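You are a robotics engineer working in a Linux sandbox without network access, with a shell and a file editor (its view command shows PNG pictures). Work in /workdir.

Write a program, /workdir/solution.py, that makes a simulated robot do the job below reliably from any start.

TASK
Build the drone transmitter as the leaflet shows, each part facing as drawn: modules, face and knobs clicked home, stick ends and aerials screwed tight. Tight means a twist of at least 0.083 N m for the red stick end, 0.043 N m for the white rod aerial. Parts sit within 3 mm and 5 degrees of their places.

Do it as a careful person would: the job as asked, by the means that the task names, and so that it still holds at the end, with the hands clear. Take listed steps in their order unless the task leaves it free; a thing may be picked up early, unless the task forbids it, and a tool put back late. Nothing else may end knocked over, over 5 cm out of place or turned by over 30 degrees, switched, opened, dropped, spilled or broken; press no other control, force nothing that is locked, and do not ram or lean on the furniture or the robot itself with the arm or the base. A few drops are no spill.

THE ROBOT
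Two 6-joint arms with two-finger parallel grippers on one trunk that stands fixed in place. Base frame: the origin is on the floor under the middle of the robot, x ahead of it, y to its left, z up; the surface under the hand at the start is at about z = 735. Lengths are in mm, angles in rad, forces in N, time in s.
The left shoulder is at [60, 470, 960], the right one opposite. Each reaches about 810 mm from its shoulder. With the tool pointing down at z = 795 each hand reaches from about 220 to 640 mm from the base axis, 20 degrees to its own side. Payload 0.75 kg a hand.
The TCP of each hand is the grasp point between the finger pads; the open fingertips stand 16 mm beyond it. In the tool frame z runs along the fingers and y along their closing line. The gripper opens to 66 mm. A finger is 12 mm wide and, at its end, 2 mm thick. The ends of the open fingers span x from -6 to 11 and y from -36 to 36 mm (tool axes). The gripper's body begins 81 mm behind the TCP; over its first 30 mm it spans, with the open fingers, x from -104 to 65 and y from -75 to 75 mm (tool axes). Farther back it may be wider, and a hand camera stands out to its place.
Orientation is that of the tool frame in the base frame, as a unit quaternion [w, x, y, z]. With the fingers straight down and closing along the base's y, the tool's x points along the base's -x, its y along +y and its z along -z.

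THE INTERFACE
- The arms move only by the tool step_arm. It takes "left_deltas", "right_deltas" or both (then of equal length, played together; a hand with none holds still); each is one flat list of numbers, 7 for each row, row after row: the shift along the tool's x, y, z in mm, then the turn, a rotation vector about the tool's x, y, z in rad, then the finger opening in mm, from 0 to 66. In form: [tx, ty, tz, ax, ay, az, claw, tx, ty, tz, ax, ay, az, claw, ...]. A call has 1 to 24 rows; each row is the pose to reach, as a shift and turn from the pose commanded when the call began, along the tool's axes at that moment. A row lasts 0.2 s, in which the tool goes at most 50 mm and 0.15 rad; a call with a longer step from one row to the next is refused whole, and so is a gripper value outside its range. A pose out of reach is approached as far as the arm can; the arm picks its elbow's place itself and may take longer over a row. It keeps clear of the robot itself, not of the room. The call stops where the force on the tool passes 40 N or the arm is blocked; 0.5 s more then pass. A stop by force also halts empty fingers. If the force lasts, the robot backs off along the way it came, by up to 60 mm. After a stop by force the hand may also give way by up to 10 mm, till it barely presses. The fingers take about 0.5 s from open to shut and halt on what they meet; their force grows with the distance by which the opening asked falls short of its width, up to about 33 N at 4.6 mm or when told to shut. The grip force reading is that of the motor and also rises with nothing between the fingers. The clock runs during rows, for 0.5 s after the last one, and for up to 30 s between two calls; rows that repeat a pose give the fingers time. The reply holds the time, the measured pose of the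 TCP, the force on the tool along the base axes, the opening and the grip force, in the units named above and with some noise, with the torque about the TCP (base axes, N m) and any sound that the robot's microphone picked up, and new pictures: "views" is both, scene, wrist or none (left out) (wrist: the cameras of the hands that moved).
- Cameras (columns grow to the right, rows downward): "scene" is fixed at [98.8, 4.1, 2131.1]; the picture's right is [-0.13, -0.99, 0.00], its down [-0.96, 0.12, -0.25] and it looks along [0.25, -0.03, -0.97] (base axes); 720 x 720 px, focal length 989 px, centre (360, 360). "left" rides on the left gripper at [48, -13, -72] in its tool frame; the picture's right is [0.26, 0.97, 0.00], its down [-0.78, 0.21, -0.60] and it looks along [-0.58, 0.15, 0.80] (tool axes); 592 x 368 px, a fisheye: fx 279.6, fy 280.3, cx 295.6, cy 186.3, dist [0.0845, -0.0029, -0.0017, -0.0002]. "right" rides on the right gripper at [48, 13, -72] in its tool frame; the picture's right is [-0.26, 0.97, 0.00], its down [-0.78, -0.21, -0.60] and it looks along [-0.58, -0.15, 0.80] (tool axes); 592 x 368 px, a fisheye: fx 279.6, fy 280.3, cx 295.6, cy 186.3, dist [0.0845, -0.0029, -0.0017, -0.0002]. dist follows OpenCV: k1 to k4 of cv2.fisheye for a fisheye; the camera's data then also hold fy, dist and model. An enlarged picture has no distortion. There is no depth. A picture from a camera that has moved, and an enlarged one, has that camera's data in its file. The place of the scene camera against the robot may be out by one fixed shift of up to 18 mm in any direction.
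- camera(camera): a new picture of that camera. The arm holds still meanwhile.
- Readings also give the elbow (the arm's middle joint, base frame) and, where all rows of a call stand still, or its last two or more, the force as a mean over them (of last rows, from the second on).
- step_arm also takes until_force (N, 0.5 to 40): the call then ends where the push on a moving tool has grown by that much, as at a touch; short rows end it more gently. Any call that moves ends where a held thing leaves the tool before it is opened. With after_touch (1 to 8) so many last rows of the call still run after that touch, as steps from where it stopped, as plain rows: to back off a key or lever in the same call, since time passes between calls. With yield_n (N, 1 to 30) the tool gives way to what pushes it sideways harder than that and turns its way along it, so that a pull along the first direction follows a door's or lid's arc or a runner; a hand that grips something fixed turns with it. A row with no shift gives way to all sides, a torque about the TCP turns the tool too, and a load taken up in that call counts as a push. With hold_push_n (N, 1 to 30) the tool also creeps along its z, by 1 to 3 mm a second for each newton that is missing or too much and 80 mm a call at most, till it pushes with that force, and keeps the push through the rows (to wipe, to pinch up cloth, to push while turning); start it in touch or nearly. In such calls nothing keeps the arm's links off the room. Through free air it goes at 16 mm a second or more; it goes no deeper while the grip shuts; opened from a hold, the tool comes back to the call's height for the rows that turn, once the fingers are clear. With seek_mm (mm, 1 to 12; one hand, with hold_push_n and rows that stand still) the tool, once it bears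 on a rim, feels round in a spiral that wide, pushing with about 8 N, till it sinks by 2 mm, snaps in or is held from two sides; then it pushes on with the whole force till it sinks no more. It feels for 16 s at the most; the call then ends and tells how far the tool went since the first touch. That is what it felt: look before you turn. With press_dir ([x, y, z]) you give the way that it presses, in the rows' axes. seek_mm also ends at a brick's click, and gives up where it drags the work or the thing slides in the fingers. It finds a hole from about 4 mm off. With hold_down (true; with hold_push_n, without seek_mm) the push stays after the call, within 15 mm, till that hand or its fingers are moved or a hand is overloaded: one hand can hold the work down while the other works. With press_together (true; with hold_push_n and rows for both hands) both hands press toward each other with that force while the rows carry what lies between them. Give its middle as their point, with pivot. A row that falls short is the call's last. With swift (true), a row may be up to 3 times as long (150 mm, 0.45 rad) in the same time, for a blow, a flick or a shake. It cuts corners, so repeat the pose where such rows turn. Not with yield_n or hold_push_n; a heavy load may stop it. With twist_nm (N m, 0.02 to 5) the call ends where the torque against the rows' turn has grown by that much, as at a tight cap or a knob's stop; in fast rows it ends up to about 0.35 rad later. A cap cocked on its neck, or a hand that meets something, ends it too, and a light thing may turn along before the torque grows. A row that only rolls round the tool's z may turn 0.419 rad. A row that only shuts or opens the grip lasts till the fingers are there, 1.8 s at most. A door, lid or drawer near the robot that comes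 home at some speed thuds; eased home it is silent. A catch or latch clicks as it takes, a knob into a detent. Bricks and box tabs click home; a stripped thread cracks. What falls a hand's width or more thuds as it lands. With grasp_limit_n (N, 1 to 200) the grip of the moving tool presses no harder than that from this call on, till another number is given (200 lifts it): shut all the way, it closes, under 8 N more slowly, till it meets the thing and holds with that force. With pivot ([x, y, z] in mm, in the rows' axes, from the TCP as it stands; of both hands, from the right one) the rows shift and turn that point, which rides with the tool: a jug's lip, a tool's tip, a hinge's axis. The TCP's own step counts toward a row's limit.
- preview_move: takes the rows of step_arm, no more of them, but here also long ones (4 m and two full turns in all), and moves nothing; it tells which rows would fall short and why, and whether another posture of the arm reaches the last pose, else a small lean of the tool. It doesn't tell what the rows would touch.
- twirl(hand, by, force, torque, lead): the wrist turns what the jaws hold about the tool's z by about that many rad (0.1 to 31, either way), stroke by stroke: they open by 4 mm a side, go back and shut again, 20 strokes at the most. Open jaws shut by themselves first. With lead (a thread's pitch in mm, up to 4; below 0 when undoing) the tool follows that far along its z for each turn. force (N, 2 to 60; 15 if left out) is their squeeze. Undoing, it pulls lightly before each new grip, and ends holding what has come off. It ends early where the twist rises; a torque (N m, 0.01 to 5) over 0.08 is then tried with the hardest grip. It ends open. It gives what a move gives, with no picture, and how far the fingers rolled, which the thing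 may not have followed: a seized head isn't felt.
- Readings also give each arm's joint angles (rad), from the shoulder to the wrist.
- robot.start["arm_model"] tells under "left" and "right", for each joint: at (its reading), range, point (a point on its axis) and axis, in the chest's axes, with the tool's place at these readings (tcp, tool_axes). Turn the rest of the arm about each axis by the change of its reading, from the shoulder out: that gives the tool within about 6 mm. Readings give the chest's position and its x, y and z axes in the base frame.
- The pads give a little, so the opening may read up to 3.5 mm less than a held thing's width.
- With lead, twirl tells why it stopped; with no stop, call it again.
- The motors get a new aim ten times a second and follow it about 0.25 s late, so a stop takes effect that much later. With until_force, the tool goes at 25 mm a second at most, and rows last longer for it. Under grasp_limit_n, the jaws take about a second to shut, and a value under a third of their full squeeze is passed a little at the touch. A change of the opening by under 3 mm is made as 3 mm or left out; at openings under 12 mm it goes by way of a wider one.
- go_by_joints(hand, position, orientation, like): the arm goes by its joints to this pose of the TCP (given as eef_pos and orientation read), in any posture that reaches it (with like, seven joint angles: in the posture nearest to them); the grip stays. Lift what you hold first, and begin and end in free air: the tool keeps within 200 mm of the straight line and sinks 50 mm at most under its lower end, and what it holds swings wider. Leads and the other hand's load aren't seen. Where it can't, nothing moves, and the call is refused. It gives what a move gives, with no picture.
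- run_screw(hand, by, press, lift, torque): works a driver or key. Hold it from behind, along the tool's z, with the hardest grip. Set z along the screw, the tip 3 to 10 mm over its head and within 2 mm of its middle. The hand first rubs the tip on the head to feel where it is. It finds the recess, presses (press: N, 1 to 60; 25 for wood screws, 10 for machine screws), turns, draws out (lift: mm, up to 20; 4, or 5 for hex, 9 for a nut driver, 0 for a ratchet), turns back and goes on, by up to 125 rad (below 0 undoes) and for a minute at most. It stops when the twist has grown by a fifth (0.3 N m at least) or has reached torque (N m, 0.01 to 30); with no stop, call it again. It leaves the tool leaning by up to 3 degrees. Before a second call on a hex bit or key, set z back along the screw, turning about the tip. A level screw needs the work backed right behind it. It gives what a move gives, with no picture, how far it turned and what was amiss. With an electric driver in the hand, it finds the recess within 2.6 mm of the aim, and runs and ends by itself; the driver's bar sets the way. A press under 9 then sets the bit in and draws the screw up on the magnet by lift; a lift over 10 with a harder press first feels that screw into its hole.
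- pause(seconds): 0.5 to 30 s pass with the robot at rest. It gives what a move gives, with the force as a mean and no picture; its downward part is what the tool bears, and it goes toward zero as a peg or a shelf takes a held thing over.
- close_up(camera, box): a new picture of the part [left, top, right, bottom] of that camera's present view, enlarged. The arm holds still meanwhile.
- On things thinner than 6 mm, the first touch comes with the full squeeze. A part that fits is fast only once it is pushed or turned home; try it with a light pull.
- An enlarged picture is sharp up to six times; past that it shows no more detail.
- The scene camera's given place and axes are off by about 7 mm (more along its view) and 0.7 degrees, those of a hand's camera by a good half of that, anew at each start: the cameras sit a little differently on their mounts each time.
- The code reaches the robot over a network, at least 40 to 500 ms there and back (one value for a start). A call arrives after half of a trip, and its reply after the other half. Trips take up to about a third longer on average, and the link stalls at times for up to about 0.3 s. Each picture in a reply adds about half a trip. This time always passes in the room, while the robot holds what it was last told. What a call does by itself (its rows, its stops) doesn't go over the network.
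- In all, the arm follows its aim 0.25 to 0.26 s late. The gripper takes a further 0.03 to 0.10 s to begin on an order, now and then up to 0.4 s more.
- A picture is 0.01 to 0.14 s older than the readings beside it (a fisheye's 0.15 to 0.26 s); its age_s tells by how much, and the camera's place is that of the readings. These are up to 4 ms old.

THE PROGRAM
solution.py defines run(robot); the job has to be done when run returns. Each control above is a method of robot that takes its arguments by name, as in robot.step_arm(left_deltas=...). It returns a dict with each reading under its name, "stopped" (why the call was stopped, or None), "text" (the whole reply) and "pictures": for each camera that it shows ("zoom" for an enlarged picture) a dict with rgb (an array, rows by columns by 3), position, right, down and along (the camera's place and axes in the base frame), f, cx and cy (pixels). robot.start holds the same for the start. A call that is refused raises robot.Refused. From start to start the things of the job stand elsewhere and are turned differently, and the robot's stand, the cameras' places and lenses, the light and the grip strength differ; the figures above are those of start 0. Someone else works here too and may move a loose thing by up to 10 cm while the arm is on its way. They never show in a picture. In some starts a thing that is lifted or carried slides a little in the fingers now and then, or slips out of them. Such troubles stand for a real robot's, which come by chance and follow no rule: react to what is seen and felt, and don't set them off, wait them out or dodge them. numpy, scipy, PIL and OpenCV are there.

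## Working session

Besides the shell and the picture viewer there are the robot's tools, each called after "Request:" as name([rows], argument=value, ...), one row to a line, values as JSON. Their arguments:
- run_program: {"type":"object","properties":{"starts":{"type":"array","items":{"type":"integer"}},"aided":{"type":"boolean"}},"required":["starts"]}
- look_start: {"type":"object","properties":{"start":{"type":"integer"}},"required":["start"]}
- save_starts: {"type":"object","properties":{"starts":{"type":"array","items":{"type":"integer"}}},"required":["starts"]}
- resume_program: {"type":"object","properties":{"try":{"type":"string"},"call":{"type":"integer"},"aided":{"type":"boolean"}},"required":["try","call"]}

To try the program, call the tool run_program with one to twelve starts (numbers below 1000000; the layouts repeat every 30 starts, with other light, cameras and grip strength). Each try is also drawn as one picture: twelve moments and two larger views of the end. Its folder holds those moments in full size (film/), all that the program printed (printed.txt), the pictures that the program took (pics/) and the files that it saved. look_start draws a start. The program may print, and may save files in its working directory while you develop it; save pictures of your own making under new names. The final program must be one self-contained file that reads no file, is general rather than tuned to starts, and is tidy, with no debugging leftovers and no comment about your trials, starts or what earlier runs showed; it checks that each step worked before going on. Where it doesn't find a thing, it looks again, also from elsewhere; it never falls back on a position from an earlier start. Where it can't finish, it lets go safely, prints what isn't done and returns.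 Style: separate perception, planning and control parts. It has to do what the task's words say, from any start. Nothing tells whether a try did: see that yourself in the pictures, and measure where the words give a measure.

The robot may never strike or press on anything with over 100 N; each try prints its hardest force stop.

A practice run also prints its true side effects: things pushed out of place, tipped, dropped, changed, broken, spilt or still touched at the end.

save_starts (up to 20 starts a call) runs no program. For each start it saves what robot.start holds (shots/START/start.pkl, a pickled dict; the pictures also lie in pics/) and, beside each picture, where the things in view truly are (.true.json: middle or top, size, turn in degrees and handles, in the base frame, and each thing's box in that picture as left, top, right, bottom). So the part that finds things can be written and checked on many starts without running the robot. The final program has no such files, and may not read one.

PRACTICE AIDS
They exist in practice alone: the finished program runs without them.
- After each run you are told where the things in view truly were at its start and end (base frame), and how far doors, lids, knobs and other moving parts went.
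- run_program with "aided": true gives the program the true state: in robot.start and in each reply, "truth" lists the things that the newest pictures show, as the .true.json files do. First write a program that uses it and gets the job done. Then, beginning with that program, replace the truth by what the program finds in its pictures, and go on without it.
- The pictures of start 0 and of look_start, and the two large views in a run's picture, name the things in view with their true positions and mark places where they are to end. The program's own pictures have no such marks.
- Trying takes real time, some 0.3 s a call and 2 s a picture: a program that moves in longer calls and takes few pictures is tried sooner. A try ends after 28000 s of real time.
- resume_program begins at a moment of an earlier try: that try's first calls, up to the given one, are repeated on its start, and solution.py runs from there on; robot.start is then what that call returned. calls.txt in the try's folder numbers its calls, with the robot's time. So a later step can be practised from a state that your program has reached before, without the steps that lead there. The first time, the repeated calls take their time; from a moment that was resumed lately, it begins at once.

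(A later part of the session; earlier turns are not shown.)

View /workdir/runs/056_start200/film.png

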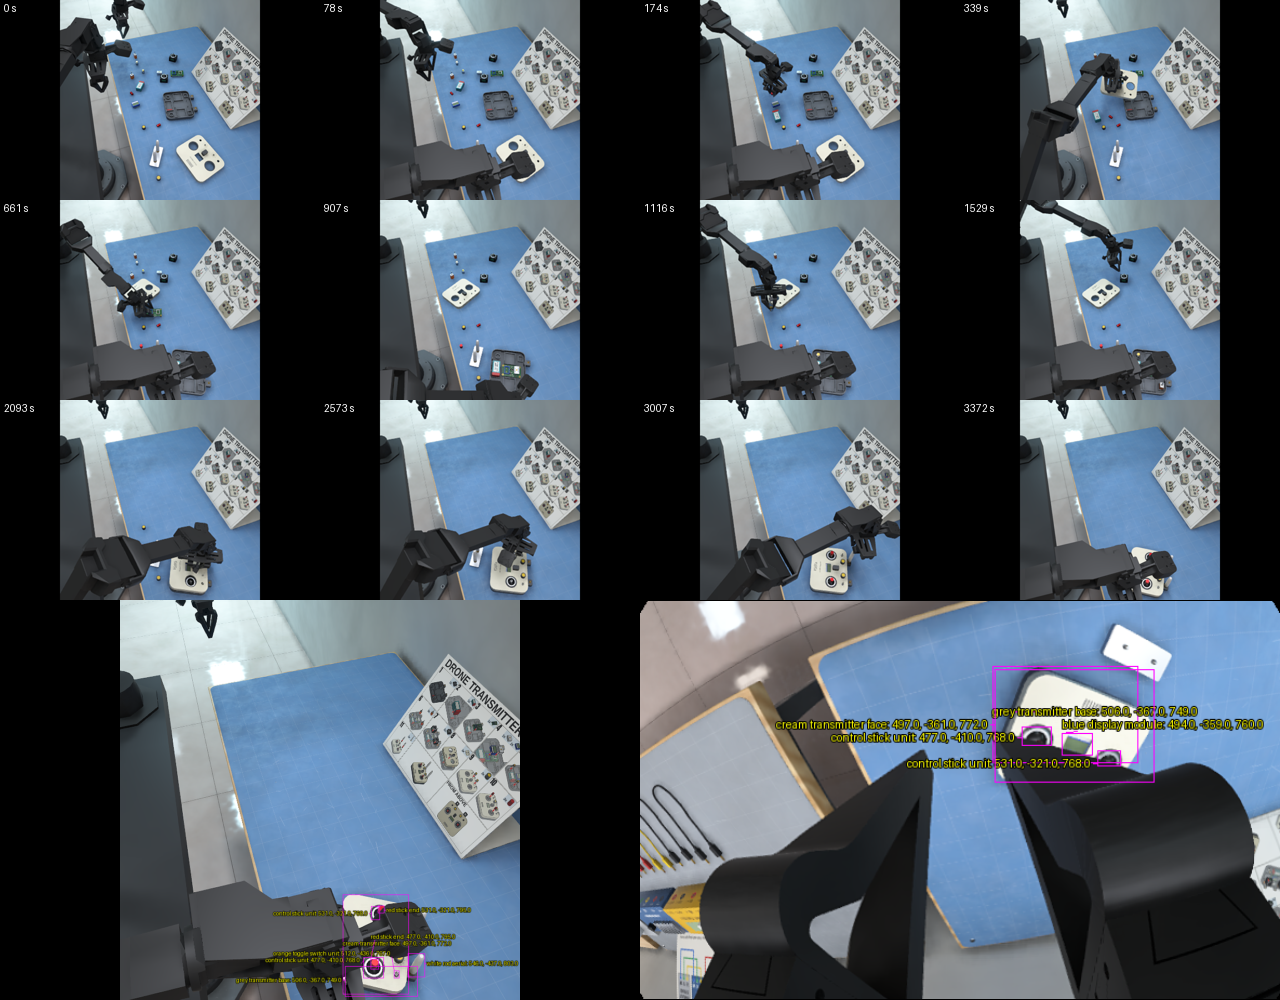

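```bash
cd /workdir; W=150 dev/lg 056_start200 1 1150 1400 | grep -vE "judge|base support|blob|settle|CHECK" | cut -c1-125 | head -70
```

```text
1153 inspect stick unit support 0 0.70 [0.1 -0.2 1.2 | -0.8 0.2 0.3] clicked False
1153 take right face [443.1 104.6 751.3] lean 30 cost 3.4
1159   locate face [-0.1 -0.1 -0.0 | 0.0 0.0 0.0]
1162   locate face [0.1 -0.0 0.0 | -0.0 -0.0 -0.0]
1174   at grip [-0.3 -0.9 -1.0 | -0.1 0.0 -0.3]
1175   gap 23.0 of 23.6 [-0.5 -1.3 -1.5 | -0.2 0.2 -0.4]
1178   load support 0.82 [0.4 0.1 0.5 | -0.2 0.3 0.2]
1178 insert face [0.0 0.0 20.0]
1179 REPLY step_arm stopped in row 10 (right hand): the held thing left the tool; the commanded pose is now the measured one 
1179 SETBACK the face slipped
1183 take right stick end [468.9 -116.6 740.6] lean 0 cost 0.0
1188   locate stick end [-0.2 -0.1 0.3 | 0.0 -0.0 0.1]
1191   locate stick end [0.1 -0.0 0.1 | 0.0 -0.0 -0.0]
1199   at grip [-0.6 0.2 0.3 | 0.1 0.1 0.0]
1200   gap 11.9 of 12.3 [-0.7 0.1 -0.5 | 0.1 0.1 0.0]
1203   load support 0.62 [0.4 -0.1 0.1 | -0.0 0.1 -0.1]
1203 leave stick end [458.0 -509.7 741.1] 0.00
1210   load support 0.61 [0.1 0.1 -0.1 | 0.0 -0.1 0.1]
1212   press f 0 height 5.6 miss [0.5 -0.1 -5.6 | 0.5 -0.3 -0.2] F [-1.1 0.0 -1.4] gap 11.90 wait 1
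1213   press f 0 height 3.8 miss [-0.5 0.4 -3.8 | 0.7 0.1 -0.2] F [-2.1 -0.8 3.3] gap 11.90 wait 0
1214   press f 0 height 1.9 miss [-0.7 -0.9 -1.9 | 0.4 0.0 0.2] F [-4.6 -0.5 2.6] gap 11.90 wait 0
1215   press f 0 height 1.9 miss [1.1 0.1 -1.9 | 0.6 -0.4 -0.1] F [-0.8 0.0 -0.5] gap 11.90 wait 1
1216   press f 0 height 2.0 miss [-0.3 -0.1 -2.0 | 0.6 -0.1 0.0] F [2.5 -1.5 -1.5] gap 11.90 wait 2
1217   press f 0 height 0.0 miss [0.5 -0.5 -0.0 | 0.5 -0.3 0.1] F [-3.1 0.1 2.5] gap 11.90 wait 0
1218   press f 0 height -0.3 miss [0.2 -0.3 0.3 | 0.6 -0.2 0.0] F [-4.1 1.4 7.9] gap 11.90 wait 0
1219   press f 2 height -0.3 miss [-0.1 -0.2 0.3 | 0.6 -0.2 0.1] F [-3.2 -0.4 10.8] gap 11.90 wait 0
1220   press f 4 height -0.3 miss [-0.3 -0.2 0.3 | 0.6 -0.1 0.1] F [-5.5 1.3 11.7] gap 11.90 wait 0
1221   press f 4 height -0.3 miss [-0.5 -0.1 0.3 | 0.6 -0.1 0.1] F [-6.0 0.4 12.6] gap 11.90 wait 0
1227   locate stick end [2.4 0.9 -0.3 | -0.0 -0.0 0.2]
1227 take right face [468.2 47.4 750.6] lean 30 cost 1.6
1231   locate face [-0.4 0.8 0.7 | 0.1 -0.0 0.1]
1234   locate face [-0.2 0.2 0.2 | 0.0 -0.1 0.0]
1238   at grip [0.7 0.1 0.8 | -0.2 0.1 -0.4]
1239   gap 23.0 of 23.6 [1.1 0.2 0.8 | -0.2 -0.1 -0.3]
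1242   load support 0.78 [0.6 0.0 0.1 | 0.3 -0.1 0.1]
1242 leave face [522.5 -137.5 735.0] 1.00
1248   load support 0.75 [0.1 -0.0 0.0 | 0.0 0.0 -0.0]
1252   press f 0 height 6.7 miss [-0.9 -0.2 -6.7 | 0.1 0.2 -0.1] F [1.5 2.0 -1.7] gap 23.00 wait 1
1253   press f 0 height 6.9 miss [-0.1 1.1 -6.9 | 0.3 0.1 0.2] F [-2.4 -3.5 -1.3] gap 23.00 wait 2
1254   press f 0 height 5.0 miss [0.2 1.1 -5.0 | 0.3 -0.0 0.4] F [-5.6 -4.0 2.3] gap 23.00 wait 0
1255   press f 0 height 5.0 miss [0.0 0.3 -5.0 | 0.2 -0.0 0.2] F [2.0 1.9 -2.5] gap 23.00 wait 1
1256   press f 0 height 5.5 miss [-1.8 0.0 -5.5 | -0.0 0.6 0.4] F [-0.4 0.2 1.0] gap 23.00 wait 0
1257   press f 2 height 3.6 miss [1.6 -0.2 -3.6 | -0.1 -0.3 0.4] F [-0.9 -0.7 -1.5] gap 23.00 wait 1
1258   press f 2 height 3.7 miss [1.3 -0.6 -3.7 | -0.1 -0.3 0.3] F [1.5 3.2 -1.8] gap 23.00 wait 2
1259   press f 2 height 0.3 miss [1.3 0.1 -0.3 | -0.0 -0.2 0.4] F [-2.2 -1.1 2.9] gap 23.00 wait 0
1260   press f 1 height 1.2 miss [0.1 0.3 -1.2 | 0.2 0.0 -0.1] F [0.6 0.5 -1.1] gap 23.00 wait 1
1261   press f 1 height -0.0 miss [-0.1 -0.3 0.0 | 0.0 0.1 0.1] F [-1.5 -1.1 3.4] gap 23.00 wait 0
1262   press f 2 height 0.0 miss [-0.4 -0.4 -0.0 | -0.0 0.2 0.0] F [-6.9 -6.4 6.8] gap 23.00 wait 0
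1263   press f 4 height -0.0 miss [-0.6 -0.4 0.0 | 0.1 0.2 0.0] F [-2.3 -2.7 8.7] gap 23.00 wait 0
1264   press f 4 height -0.1 miss [-0.6 -0.4 0.1 | 0.0 0.3 0.1] F [-2.9 -1.8 8.5] gap 23.00 wait 0
1270   locate face [0.4 0.2 -0.1 | 0.0 -0.0 -0.0]
1270 take right face [523.4 -136.8 751.3] lean 0 cost 0.5
1274   locate face [-0.1 0.0 0.1 | 0.0 0.0 -0.0]
1277   locate face [0.2 -0.1 -0.1 | 0.0 0.0 -0.0]
1279   at grip [0.2 0.6 -0.4 | 0.1 -0.1 0.0]
1280   gap 23.0 of 23.6 [0.1 0.6 -0.1 | 0.1 -0.1 -0.1]
1283   load support 0.76 [0.4 0.0 0.3 | -0.1 0.1 -0.1]
1283 insert face [0.0 0.0 20.0]
1292   load support 0.66 [0.1 0.0 -0.0 | 0.1 -0.0 0.1]
1292   align [-0.2 -0.4 1.7 | 0.3 0.5 -0.2]
1299   load support 0.65 [0.0 -0.0 -0.0 | -0.0 -0.1 0.0]
1299   align [0.4 -0.2 -1.3 | 0.4 -0.1 -0.2]
1300   press f 0 height 8.5 miss [-0.9 0.2 -8.5 | 0.5 0.1 -0.1] F [-4.2 -0.9 1.5] gap 23.00 wait 0
1301   press f -0 height 8.5 miss [-1.0 0.1 -8.5 | 0.5 0.2 -0.1] F [0.2 0.1 -2.4] gap 23.00 wait 1
1302   press f -0 height 8.8 miss [-1.2 -0.0 -8.8 | 0.5 0.2 -0.1] F [-3.3 -0.6 -1.9] gap 23.00 wait 2
1303   press f -0 height 6.3 miss [-0.5 -0.4 -6.3 | 0.4 -0.1 -0.0] F [-4.0 -0.6 1.8] gap 23.00 wait 0
1304   press f -1 height 4.3 miss [-1.3 -0.3 -4.3 | 0.4 0.0 -0.0] F [-4.9 -0.8 1.5] gap 23.00 wait 0
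1305   press f -1 height 4.2 miss [-1.6 -0.3 -4.2 | 0.3 0.1 -0.1] F [2.0 1.4 -1.8] gap 23.00 wait 1
1306   press f -1 height 4.3 miss [-1.3 -0.2 -4.3 | 0.4 0.1 -0.1] F [3.1 -0.1 -1.4] gap 23.00 wait 2
1307   press f -1 height 3.8 miss [-1.7 -0.7 -3.8 | 0.2 0.2 -0.1] F [-0.8 0.4 3.1] gap 23.00 wait 0
```

```bash
cd /workdir && ls && wc -l solution.py src/* && tail -5 /tmp/f14a.txt /tmp/f14b.txt | cut -c1-200 && ps aux | grep -c "fuzz"
```

```text
dev
pics
runs
shots
solution.py
src
start0
  2912 solution.py
    17 src/00_head.py
    83 src/10_geometry.py
   166 src/15_kinematics.py
   136 src/20_mesh.py
   129 src/25_parts.py
   161 src/27_kinds.py
    96 src/30_view.py
    80 src/35_grid.py
   180 src/40_fit.py
    75 src/42_colours.py
   185 src/45_scene.py
   116 src/47_identify.py
    72 src/48_astray.py
   138 src/60_plan.py
   359 src/62_grasps.py
   236 src/70_arm.py
   411 src/75_worker.py
   192 src/80_job.py
  5744 total
1tail: option used in invalid context -- 5
```

```bash
cd /workdir && for f in /tmp/f14a.txt /tmp/f14b.txt; do grep -c . $f; grep -v " ok" $f | head -8 | cut -c1-200; done; cat src/62_grasps.py
```

```text
130
354 STUCK one step takes too many moves (toggle switch) moves 39 maxd 589 Bl90@0 Bl78@0 board/l15 motor/l10 motor/l11 toggle /l16 36s
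357 STUCK one step takes too many moves (aerial) moves 44 maxd 588 Br29@0 board/l24 fit board 6 display/l10 stick u/l10 stick u/l11 aerial/r8 aerial/r8 aerial/r8 aerial/r8 aerial/r8 aerial/r8 aerial/r
130


# =============================================================================
# Planning: how to take a part, and where to put it
# =============================================================================

RELEASE_ROOM = 7.0  # how much wider than a part the fingers open to let go of it
LEVEL = 0.13  # the most slope of the fingers' closing line at a thing that rests on the table
RIGHTING_COST = 9.0  # of leaving a part a quarter turn off upright, which takes one more move
OUT_OF_REACH = 7.0  # the further cost of leaving a part where the fitting arm cannot take it


@dataclass
class Holds:
    """Ways to grip one thing: the tool in the thing's frame, widths, openings on the way there, and costs."""
    tools: np.ndarray
    widths: np.ndarray
    openings: np.ndarray
    costs: np.ndarray

    def __getitem__(self, index):
        return Holds(self.tools[index], self.widths[index], self.openings[index], self.costs[index])


@dataclass
class Move:
    """An arm is to take a thing with a hold and leave it at a pose."""
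    cost: float
    arm: object
    thing: Thing
    hold: Holds
    goal: np.ndarray


def exact_holds(kind):
    """Which of a kind's holds are good enough for fitting it."""
    tools, _, costs = kind.holds
    return (lean_of(tools) < (1 if kind.twist else 46) * DEG) & (costs < ROUGH)


def ways_to_take(arm, thing, things, allowed=True, skews=(0.0,), rooms=(15, 8)):
    """The holds with which an arm can take a thing where it lies, the best first.

    A skew turns the hand off the gripped faces; a room is how much wider than them the fingers open.
    """
    tools, widths, costs = thing.kind.holds
    placed = thing.T @ tools
    keep = allowed & (np.abs(placed[:, 2, 1]) < (0.6 if thing.askew else LEVEL)) & (lean_of(placed) < MOST_LEAN)
    index, skew, room = (x.ravel() for x in np.meshgrid(np.flatnonzero(keep), skews, rooms))
    placed, widths = placed[index], widths[index]
    pinches = placed[:, :3, :3] @ PINCH + placed[:, :3, 3]
    placed[:, :3, :3] = about(2, skew) @ placed[:, :3, :3]
    placed[:, :3, 3] = pinches - placed[:, :3, :3] @ PINCH
    spans = (widths + 12 * np.abs(np.sin(skew))) / np.cos(skew)
    openings = np.minimum(spans + room, FULL_GAP)
    costs = costs[index] + 1.5 * (room < 10) + 3 * (room < 6) + (lean_of(placed) / (35 * DEG)) ** 2 + 12 * np.abs(skew)
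    costs[spans > FULL_GAP - 6] = np.inf

    costs += np.maximum(strain(arm, placed), strain(arm, backed(placed, 70)))
    if np.isfinite(costs).any():
        points = hand_at(placed, openings)
        shutting = np.concatenate([step[:, HAND_SIDES != 0] for step in (points, hand_at(placed, spans + 4))], 1)
        flat = pose(thing.middle, rot(thing.slope)) @ pose(-thing.middle)
        own = Terrain([Thing(thing.kind, flat @ thing.T)], apply(flat, shutting))
        floor = TABLE_Z if thing.on_table else thing.bottom + 3
        lifts = np.maximum((own.under(0) + 1 - own.above).max(1), floor + 1.5 - points[..., 2].min(1))
        costs[lifts > 3.5] = np.inf
        placed[:, 2, 3] += np.maximum(lifts, 0)
        costs += crowding(hand_at(placed, openings), things, thing)
    return Holds(inverse(thing.T) @ placed, widths, openings, costs)[np.argsort(costs)[:np.isfinite(costs).sum()]]


def leaving_costs(arm, tools, widths, things):
    """The cost of letting go of a part at poses (n, 4, 4) of the tool."""
    costs = strain(arm, tools)
    rounded = np.c_[np.round(tools[:, :3].reshape(-1, 12), 1), widths] + 0.0
    reached = np.flatnonzero(np.isfinite(costs))
    _, first, same = np.unique(rounded[reached], axis=0, return_index=True, return_inverse=True)
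    points = hand_at(tools[reached[first]], np.minimum(widths[reached[first]] + RELEASE_ROOM, FULL_GAP))
    costs[reached] += crowding(points, things)[same.ravel()]
    return costs


def seating_costs(arm, thing, tools, widths, seat, scene):
    """For each of some holds and each turn that suits the seat, the cost of setting a thing in and letting go."""
    turns = thing.kind.turns
    placed = (scene.base.T @ seat @ turns)[None] @ tools[:, None]
    costs = leaving_costs(arm, placed.reshape(-1, 4, 4), np.repeat(widths, len(turns)), scene.besides(thing))
    return costs.reshape(placed.shape[:2]) + (lean_of(tools)[:, None] / (14 * DEG)) ** 2


def plan_fitting(arm, thing, seat, scene):
    """The best move that takes a thing straight to a seat of the base, or None. Its goal is in the base's frame."""
    holds = ways_to_take(arm, thing, scene.things, exact_holds(thing.kind))
    if not thing.upright or len(holds.costs) == 0:
        return None
    costs = seating_costs(arm, thing, holds.tools, holds.widths, seat, scene) + holds.costs[:, None]
    hold, turn = np.unravel_index(costs.argmin(), costs.shape)
    move = Move(costs.min(), arm, thing, holds[hold], seat @ thing.kind.turns[turn])
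    return move if np.isfinite(move.cost) else None


def any_ways_to_take(arm, thing, things):
    holds = ways_to_take(arm, thing, things)
    if len(holds.costs) and holds.costs[0] < 4:
        return holds
    return ways_to_take(arm, thing, things, skews=np.arange(-30, 31, 15) * DEG, rooms=(15, 8, 5))


def free_spots(scene, thing, things, shoulder):
    """Places with room for a thing, and what they cost the arm at a shoulder that has to take it from there."""
    spots, room = scene.cells[::4, ::4].reshape(-1, 2), scene.room(things)[::4, ::4].ravel() - thing.kind.radius
    distance = norm(spots - shoulder[:2])
    costs = np.minimum((np.maximum(distance - 520, 0) / 35) ** 2, 6 + distance / 200)
    costs += (np.maximum(330 - distance, 0) / 50) ** 2 + (22 / np.maximum(room, 1)) ** 2
    costs += norm(spots - thing.middle[:2]) / 400
    return spots[room > 12], costs[room > 12]


def clear_of_table(resting, tools, widths, least=0):
    """Which holds of a resting thing have level fingers and a hand that stays so high above the table."""
    tools = resting @ tools
    clear = (np.abs(tools[:, 2, 1]) < LEVEL) & (lean_of(tools) < MOST_LEAN)
    clear[clear] = hand_at(tools[clear], widths[clear])[..., 2].min(1) > TABLE_Z + least
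    return clear


def best_holds_at(arm, goals, tools, openings, costs, things):
    """For each goal of a thing, which hold suits an arm best there, and its cost."""
    placed = goals[:, None] @ tools
    costs = costs + np.maximum(strain(arm, placed), strain(arm, backed(placed, 70)))
    rows, best = np.arange(len(goals)), costs.argmin(1)
    return best, costs[rows, best] + crowding(hand_at(placed[rows, best], openings[best]), things)


def onward_costs(arm, thing, resting, goals, seat, scene, things):
    """What it will cost the fitting arm to stand a thing up, to fit it or to fetch it nearer, from each goal."""
    kind = thing.kind
    tools, widths, costs = kind.holds
    usable = clear_of_table(resting, tools, widths, -2)
    if resting[2, 2] < 0.5:
        nearer = [rest for rest, _ in kind.rests if 0.5 < rest[2, 2] - resting[2, 2] < 1.5]
        usable &= np.any([clear_of_table(kind.resting(EZ, rest), tools, widths) for rest in nearer], 0)
        least, costs = RIGHTING_COST * (1 - resting[2, 2]), 0.0
    elif seat is not None:
        exact, seating = usable & exact_holds(kind), np.full(len(tools), np.inf)
        seating[exact] = seating_costs(arm, thing, tools[exact], widths[exact], seat, scene).min(1)
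        least, costs = 0.0, (costs + np.minimum(seating, RIGHTING_COST))[usable]
    else:
        return 0.0
    if not usable.any():
        return 3 * RIGHTING_COST
    _, costs = best_holds_at(arm, goals, tools[usable], widths[usable] + 15, costs, things)
    return least + np.minimum(costs, RIGHTING_COST - 1) + OUT_OF_REACH * np.isinf(costs)


def plan_ferry(arms, fitter, thing, scene, keep_free=(), seat=None, ignored=()):
    """The best move that brings a thing nearer to standing upright within easy reach of the fitting arm."""
    kind, moves = thing.kind, []
    others = scene.besides(thing, *ignored)
    spots, spot_costs = free_spots(scene, thing, others + list(keep_free), fitter.chain.shoulder)
    for arm in arms:
        holds = any_ways_to_take(arm, thing, scene.things)
        beyond = np.maximum(norm(spots - arm.chain.shoulder[:2]) - 600, 0)
        chosen = np.argsort(spot_costs + (beyond / 60) ** 2)
        chosen = np.r_[chosen[:16], chosen[16:160:9]]
        for rest, _ in kind.rests:
            resting = kind.resting(np.zeros(3), rest)
            usable = holds[np.flatnonzero(clear_of_table(resting, holds.tools, holds.widths))[:24]]
            if len(usable.costs) == 0 or len(chosen) == 0:
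                continue
            goals = np.array([flat_pose(*spot, 0, k * np.pi / 6) @ resting
                              for spot in spots[chosen] for k in range(12)])
            turning = 1 - ((goals[:, None] @ usable.tools)[..., :3, 0] * (thing.T @ usable.tools)[:, :3, 0]).sum(-1)
            best, costs = best_holds_at(arm, goals, usable.tools, usable.openings, usable.costs + 0.3 * turning, others)
            costs += np.repeat(spot_costs[chosen], 12)
            costs += onward_costs(fitter, thing, resting, goals, seat, scene, others)
            costs[alike(goals, thing.T)] = np.inf
            moves.append(Move(costs.min(), arm, thing, usable[best[costs.argmin()]], goals[costs.argmin()]))
    return min((move for move in moves if np.isfinite(move.cost)), key=lambda move: move.cost, default=None)


def loose_parts(scene, thing, point):
    """The parts that are not fitted yet, other than a thing; those nearest to a point first."""
    loose = [other for other in scene.besides(thing) if other.kind in LEAFLET_ORDER]
    return sorted(loose, key=lambda other: norm(other.middle - point) - other.kind.radius)


def plan_step_nearer(arms, fitter, thing, scene, keep_free=(), seat=None):
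    """A ferrying of a thing or, if it cannot be taken, of a loose neighbour that is in the way; else None."""
    def can_be_taken(things):
        return any(len(any_ways_to_take(arm, thing, things).costs) for arm in arms)

    if can_be_taken(scene.things):
        return plan_ferry(arms, fitter, thing, scene, keep_free, seat)
    loose = loose_parts(scene, thing, thing.middle)
    for count, other in enumerate(loose[:5], 1):
        if can_be_taken(scene.besides(*loose[:count])):
            return plan_ferry(arms, fitter, other, scene, [*keep_free, other, Thing(BASE, pose(thing.middle))])
    return None


def plan_room(arms, fitter, thing, scene, keep_free=(), seat=None, worth=np.inf):
    """A move that clears a thing's best place of a loose part, if that place costs less than so much; else None."""
    ideal = plan_ferry(arms, fitter, thing, scene, keep_free, seat, loose_parts(scene, thing, thing.middle))
    if ideal and ideal.cost < worth:
        place = Thing(thing.kind, ideal.goal)
        for other in loose_parts(scene, thing, place.middle):
            if norm(other.middle - place.middle) < thing.kind.radius + other.kind.radius + 25:
                return plan_step_nearer(arms, fitter, other, scene, [*keep_free, Thing(BASE, place.T)])
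    return None


def plan_handover(arms, fitter, thing, seat, scene):
    """The next move toward having a thing where it can be fitted from; if there is no room for that, it makes some."""
    move = plan_step_nearer(arms, fitter, thing, scene, seat=seat)
    if move and (move.thing is not thing or move.cost < RIGHTING_COST):
        return move
    return plan_room(arms, fitter, thing, scene, seat=seat, worth=move.cost - 6 if move else np.inf) or move


def plan_put_down(arm, scene):
    """A pose on the table for the arm's load, near to where it was taken from."""
    kind, others = arm.load.kind, scene.besides(arm.load)
    up = max((rest[2] for rest, _ in kind.rests), key=lambda up: up @ arm.taken_from[2, :3])
    rotation = arm.taken_from[:3, :3] @ rot(turn_between(up, arm.taken_from[2, :3]))
    resting, before = kind.resting(np.zeros(3), rotation), Thing(kind, arm.taken_from)
    spots = free_spots(scene, before, others, arm.chain.shoulder)[0]
    spots = np.r_[spots, before.middle[None, :2]] if len(spots) == 0 or before.on_table else spots
    spots = spots[np.argsort(norm(spots - before.middle[:2]))[:120:3]]
    turns = np.arange(-5, 7) * np.pi / 6
    goals = np.array([flat_pose(*spot, 0, turn) @ resting for spot in spots for turn in turns])
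    tools = goals @ inverse(arm.grasp)
    costs = leaving_costs(arm, tools, np.full(len(goals), arm.held_gap), others) + strain(arm, backed(tools, 70))
    return goals[np.argmin(costs + np.add.outer(np.arange(len(spots)) / 5, np.abs(turns)).ravel())]


BASE_CORNERS = np.array([(-85, -70, 0), (85, -70, 0), (85, 70, 0), (51, 91, 0), (-51, 91, 0), (-85, 70, 0)])
FARTHEST_SEAT = 570.0  # from the shoulder; beyond it the hand soon cannot stand upright over a seat


def slide(start, goals, fraction):
    """Poses on the way along the table from a start to goals (..., 4, 4)."""
    turns = wrap(np.arctan2(goals[..., 1, 0], goals[..., 0, 0]) - yaw_of(start))
    between = goals.copy()
    between[..., :3, :3] = about(2, yaw_of(start) + fraction * turns)
    between[..., :3, 3] = start[:3, 3] + fraction * (goals[..., :3, 3] - start[:3, 3])
    return between


def outer_ring(thing):
    """Points at even steps round a thing's outline on the table."""
    points = apply(thing.T, thing.kind.hull)[:, :2]
    corners = ConvexHull(points).vertices
    ring = points[np.r_[corners, corners[0]]]
    along = np.r_[0, np.cumsum(norm(np.diff(ring, axis=0)))]
    return np.transpose([np.interp(np.linspace(0, along[-1], 33), along, values) for values in ring.T])


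def gaps_to_base(sites, thing):
    """The distance of a thing from the base's outline at each of many sites."""
    points, radius = (outer_ring(thing), 0) if thing.kind.radius > 35 else (thing.middle[:2], thing.kind.radius)
    local = (points - sites[:, None, :2, 3]) @ sites[:, :2, :2]
    body, lugs = (norm(np.maximum(np.abs(local - middle) - half, 0)).min(1)
                  for middle, half in (((0, 0), (63, 48)), ((0, 40), (29, 29))))
    return np.minimum(body, lugs) - 22 - radius


def site_costs(sites, seats, scene, shoulder):
    """How badly the base stands at each site for an arm that has to reach some seats, the first of them next."""
    seats, corners = (points @ sites[:, :3, :3].transpose(0, 2, 1) + sites[:, None, :3, 3]
                      for points in (seats[:, :3, 3], BASE_CORNERS))
    distances = norm(seats[..., :2] - shoulder[:2])
    costs = np.maximum(distances.max(1) - 525, 0) / 7
    costs += (np.maximum(distances.max(1) - FARTHEST_SEAT, 0) + np.maximum(distances[:, 0] - FARTHEST_SEAT, 0)) / 2
    costs += np.maximum(290 - distances.min(1), 0) / 10 + np.maximum(sites[:, 1, 3] + 170, 0) / 40
    return costs + 50 * (on_map(scene.room([]), corners) < 10).any(1)


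def plan_slide(arms, fitter, seats, scene, fixed):
    """A slide of the base to a better site or None, and the things other than the fixed ones that have to make way."""
    base = scene.base
    others = scene.besides(base)
    sites = np.array([base.T] + [flat_pose(x, y, TABLE_Z, yaw_of(base.T) + k * 15 * DEG)
                                 for x in range(300, 560, 15) for y in range(-360, 30, 15) for k in range(-4, 5)])
    costs = site_costs(sites, seats, scene, fitter.chain.shoulder)
    way = [slide(base.T, sites, fraction) for fraction in np.linspace(0.1, 1, 8)]
    blocks = []
    for thing in others:
        gaps = np.array([gaps_to_base(step, thing) for step in way])
        present = gaps_to_base(sites[:1], thing)[0]
        blocks.append((gaps.min(0) < min(10, present - 2)) | (gaps[-1] < min(16, present - 2)))
        costs[blocks[-1]] += np.inf if thing in fixed else 1.2 + thing.kind.radius / 40
        costs += np.maximum(45 - gaps[-1], 0) / 12 * (thing.kind is AERIAL)
        costs += np.maximum(150 - gaps[-1], 0) / 3 * scene.hemmed_in(thing)
    costs[1:] += 2 + norm(sites[1:, :3, 3] - base.T[:3, 3]) / 150 + 0.7 * norm(sites[1:, :3, 0] - base.T[:3, 0])
    best, made_way = Move(costs[0], None, base, None, base.T), []
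    for arm in arms:
        holds = ways_to_take(arm, base, [base])[:40]
        hopeful = np.flatnonzero(costs < best.cost)
        at_goal = 0.4 * (holds.costs + strain(arm, sites[hopeful, None] @ holds.tools)).min(1, initial=np.inf)
        order = np.argsort(costs[hopeful] + at_goal)[:60]
        for k, least in zip(hopeful[order], (costs[hopeful] + at_goal)[order]):
            if least >= best.cost:
                break
            blockers = [thing for thing, block in zip(others, blocks) if block[k]]
            tools = np.array([base.T] + [step[k] for step in way[1::2]])[:, None] @ holds.tools
            points = np.concatenate([hand_at(step, holds.openings) for step in tools], 1)
            totals = costs[k] + 0.4 * (holds.costs + strain(arm, tools).max(0))
            totals += crowding(points, scene.besides(base, *blockers))
            if totals.min() < best.cost:
                best, made_way = Move(totals.min(), arm, base, holds[totals.argmin()], sites[k]), blockers
    return best if best.arm else None, made_way


def plan_site(arms, fitter, seats, scene):
    """The next move toward a better site for the base: its slide, or a clearing of its way. None if it stands well."""
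    fixed = scene.rack()
    while True:
        move, blockers = plan_slide(arms, fitter, seats, scene, fixed)
        if not blockers:
            return move
        log('site', move.arm.side, move.goal[:2, 3], 'cost %.1f' % move.cost, [thing.kind.name for thing in blockers])  # DEV
        largest = max(blockers, key=lambda thing: thing.kind.radius)
        track = [Thing(BASE, slide(scene.base.T, move.goal, fraction)) for fraction in np.linspace(0, 1, 6)]
        move = plan_step_nearer(arms, fitter, largest, scene, track) or plan_room(arms, fitter, largest, scene, track)
        if move:
            return move
        fixed.append(largest)


def clearance(thing, tool, opening):
    """How far above its gripping pose the tool has to stay for the fingertips to clear a thing, with some to spare."""
    tips = Terrain([thing], hand_at(tool[None], [opening])[0, HAND_POINTS[:, 2] > FINGERTIP - 1])
    return max((tips.under(12) - tips.above).max(), 0) + 6


def squared(grasp, hold):
    """A thing's pose in the tool's frame once the shutting fingers have centred it and turned it to their faces."""
    closing = grasp[:3, :3] @ hold[:3, 1]
    R = rot(turn_between(closing, EY)) @ grasp[:3, :3]
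    spot = apply(hold, PINCH)
    return pose(apply(grasp, spot) * (1, 0, 1) - R @ spot, R)


def in_fingers(tool, grasp, kind, slack):
    """The estimate for a held thing, which may have slid along the pads and turned between them."""
    T = tool @ grasp
    estimate = within(T, [slack, 0.3, slack], [0.012, 0.02 * slack, 0.012], tool)
    lever = carried(apply(tool, PINCH), T[:3, 3])
    spin = np.eye(6)
    spin[3:, 3:] -= np.outer(T[:3, 2], T[:3, 2]) * (not kind.period)
    return Estimate(T, spin @ lever @ estimate.cov @ lever.T @ spin + 1e-9 * np.eye(6))


def laid_flat(T, like):
    """A pose at the place and yaw of one and at the height and tilt of another."""
    turn = rotvec(T @ inverse(like))[2]
    return pose((*T[:2, 3], like[2, 3]), rot(EZ * turn) @ like[:3, :3])
```

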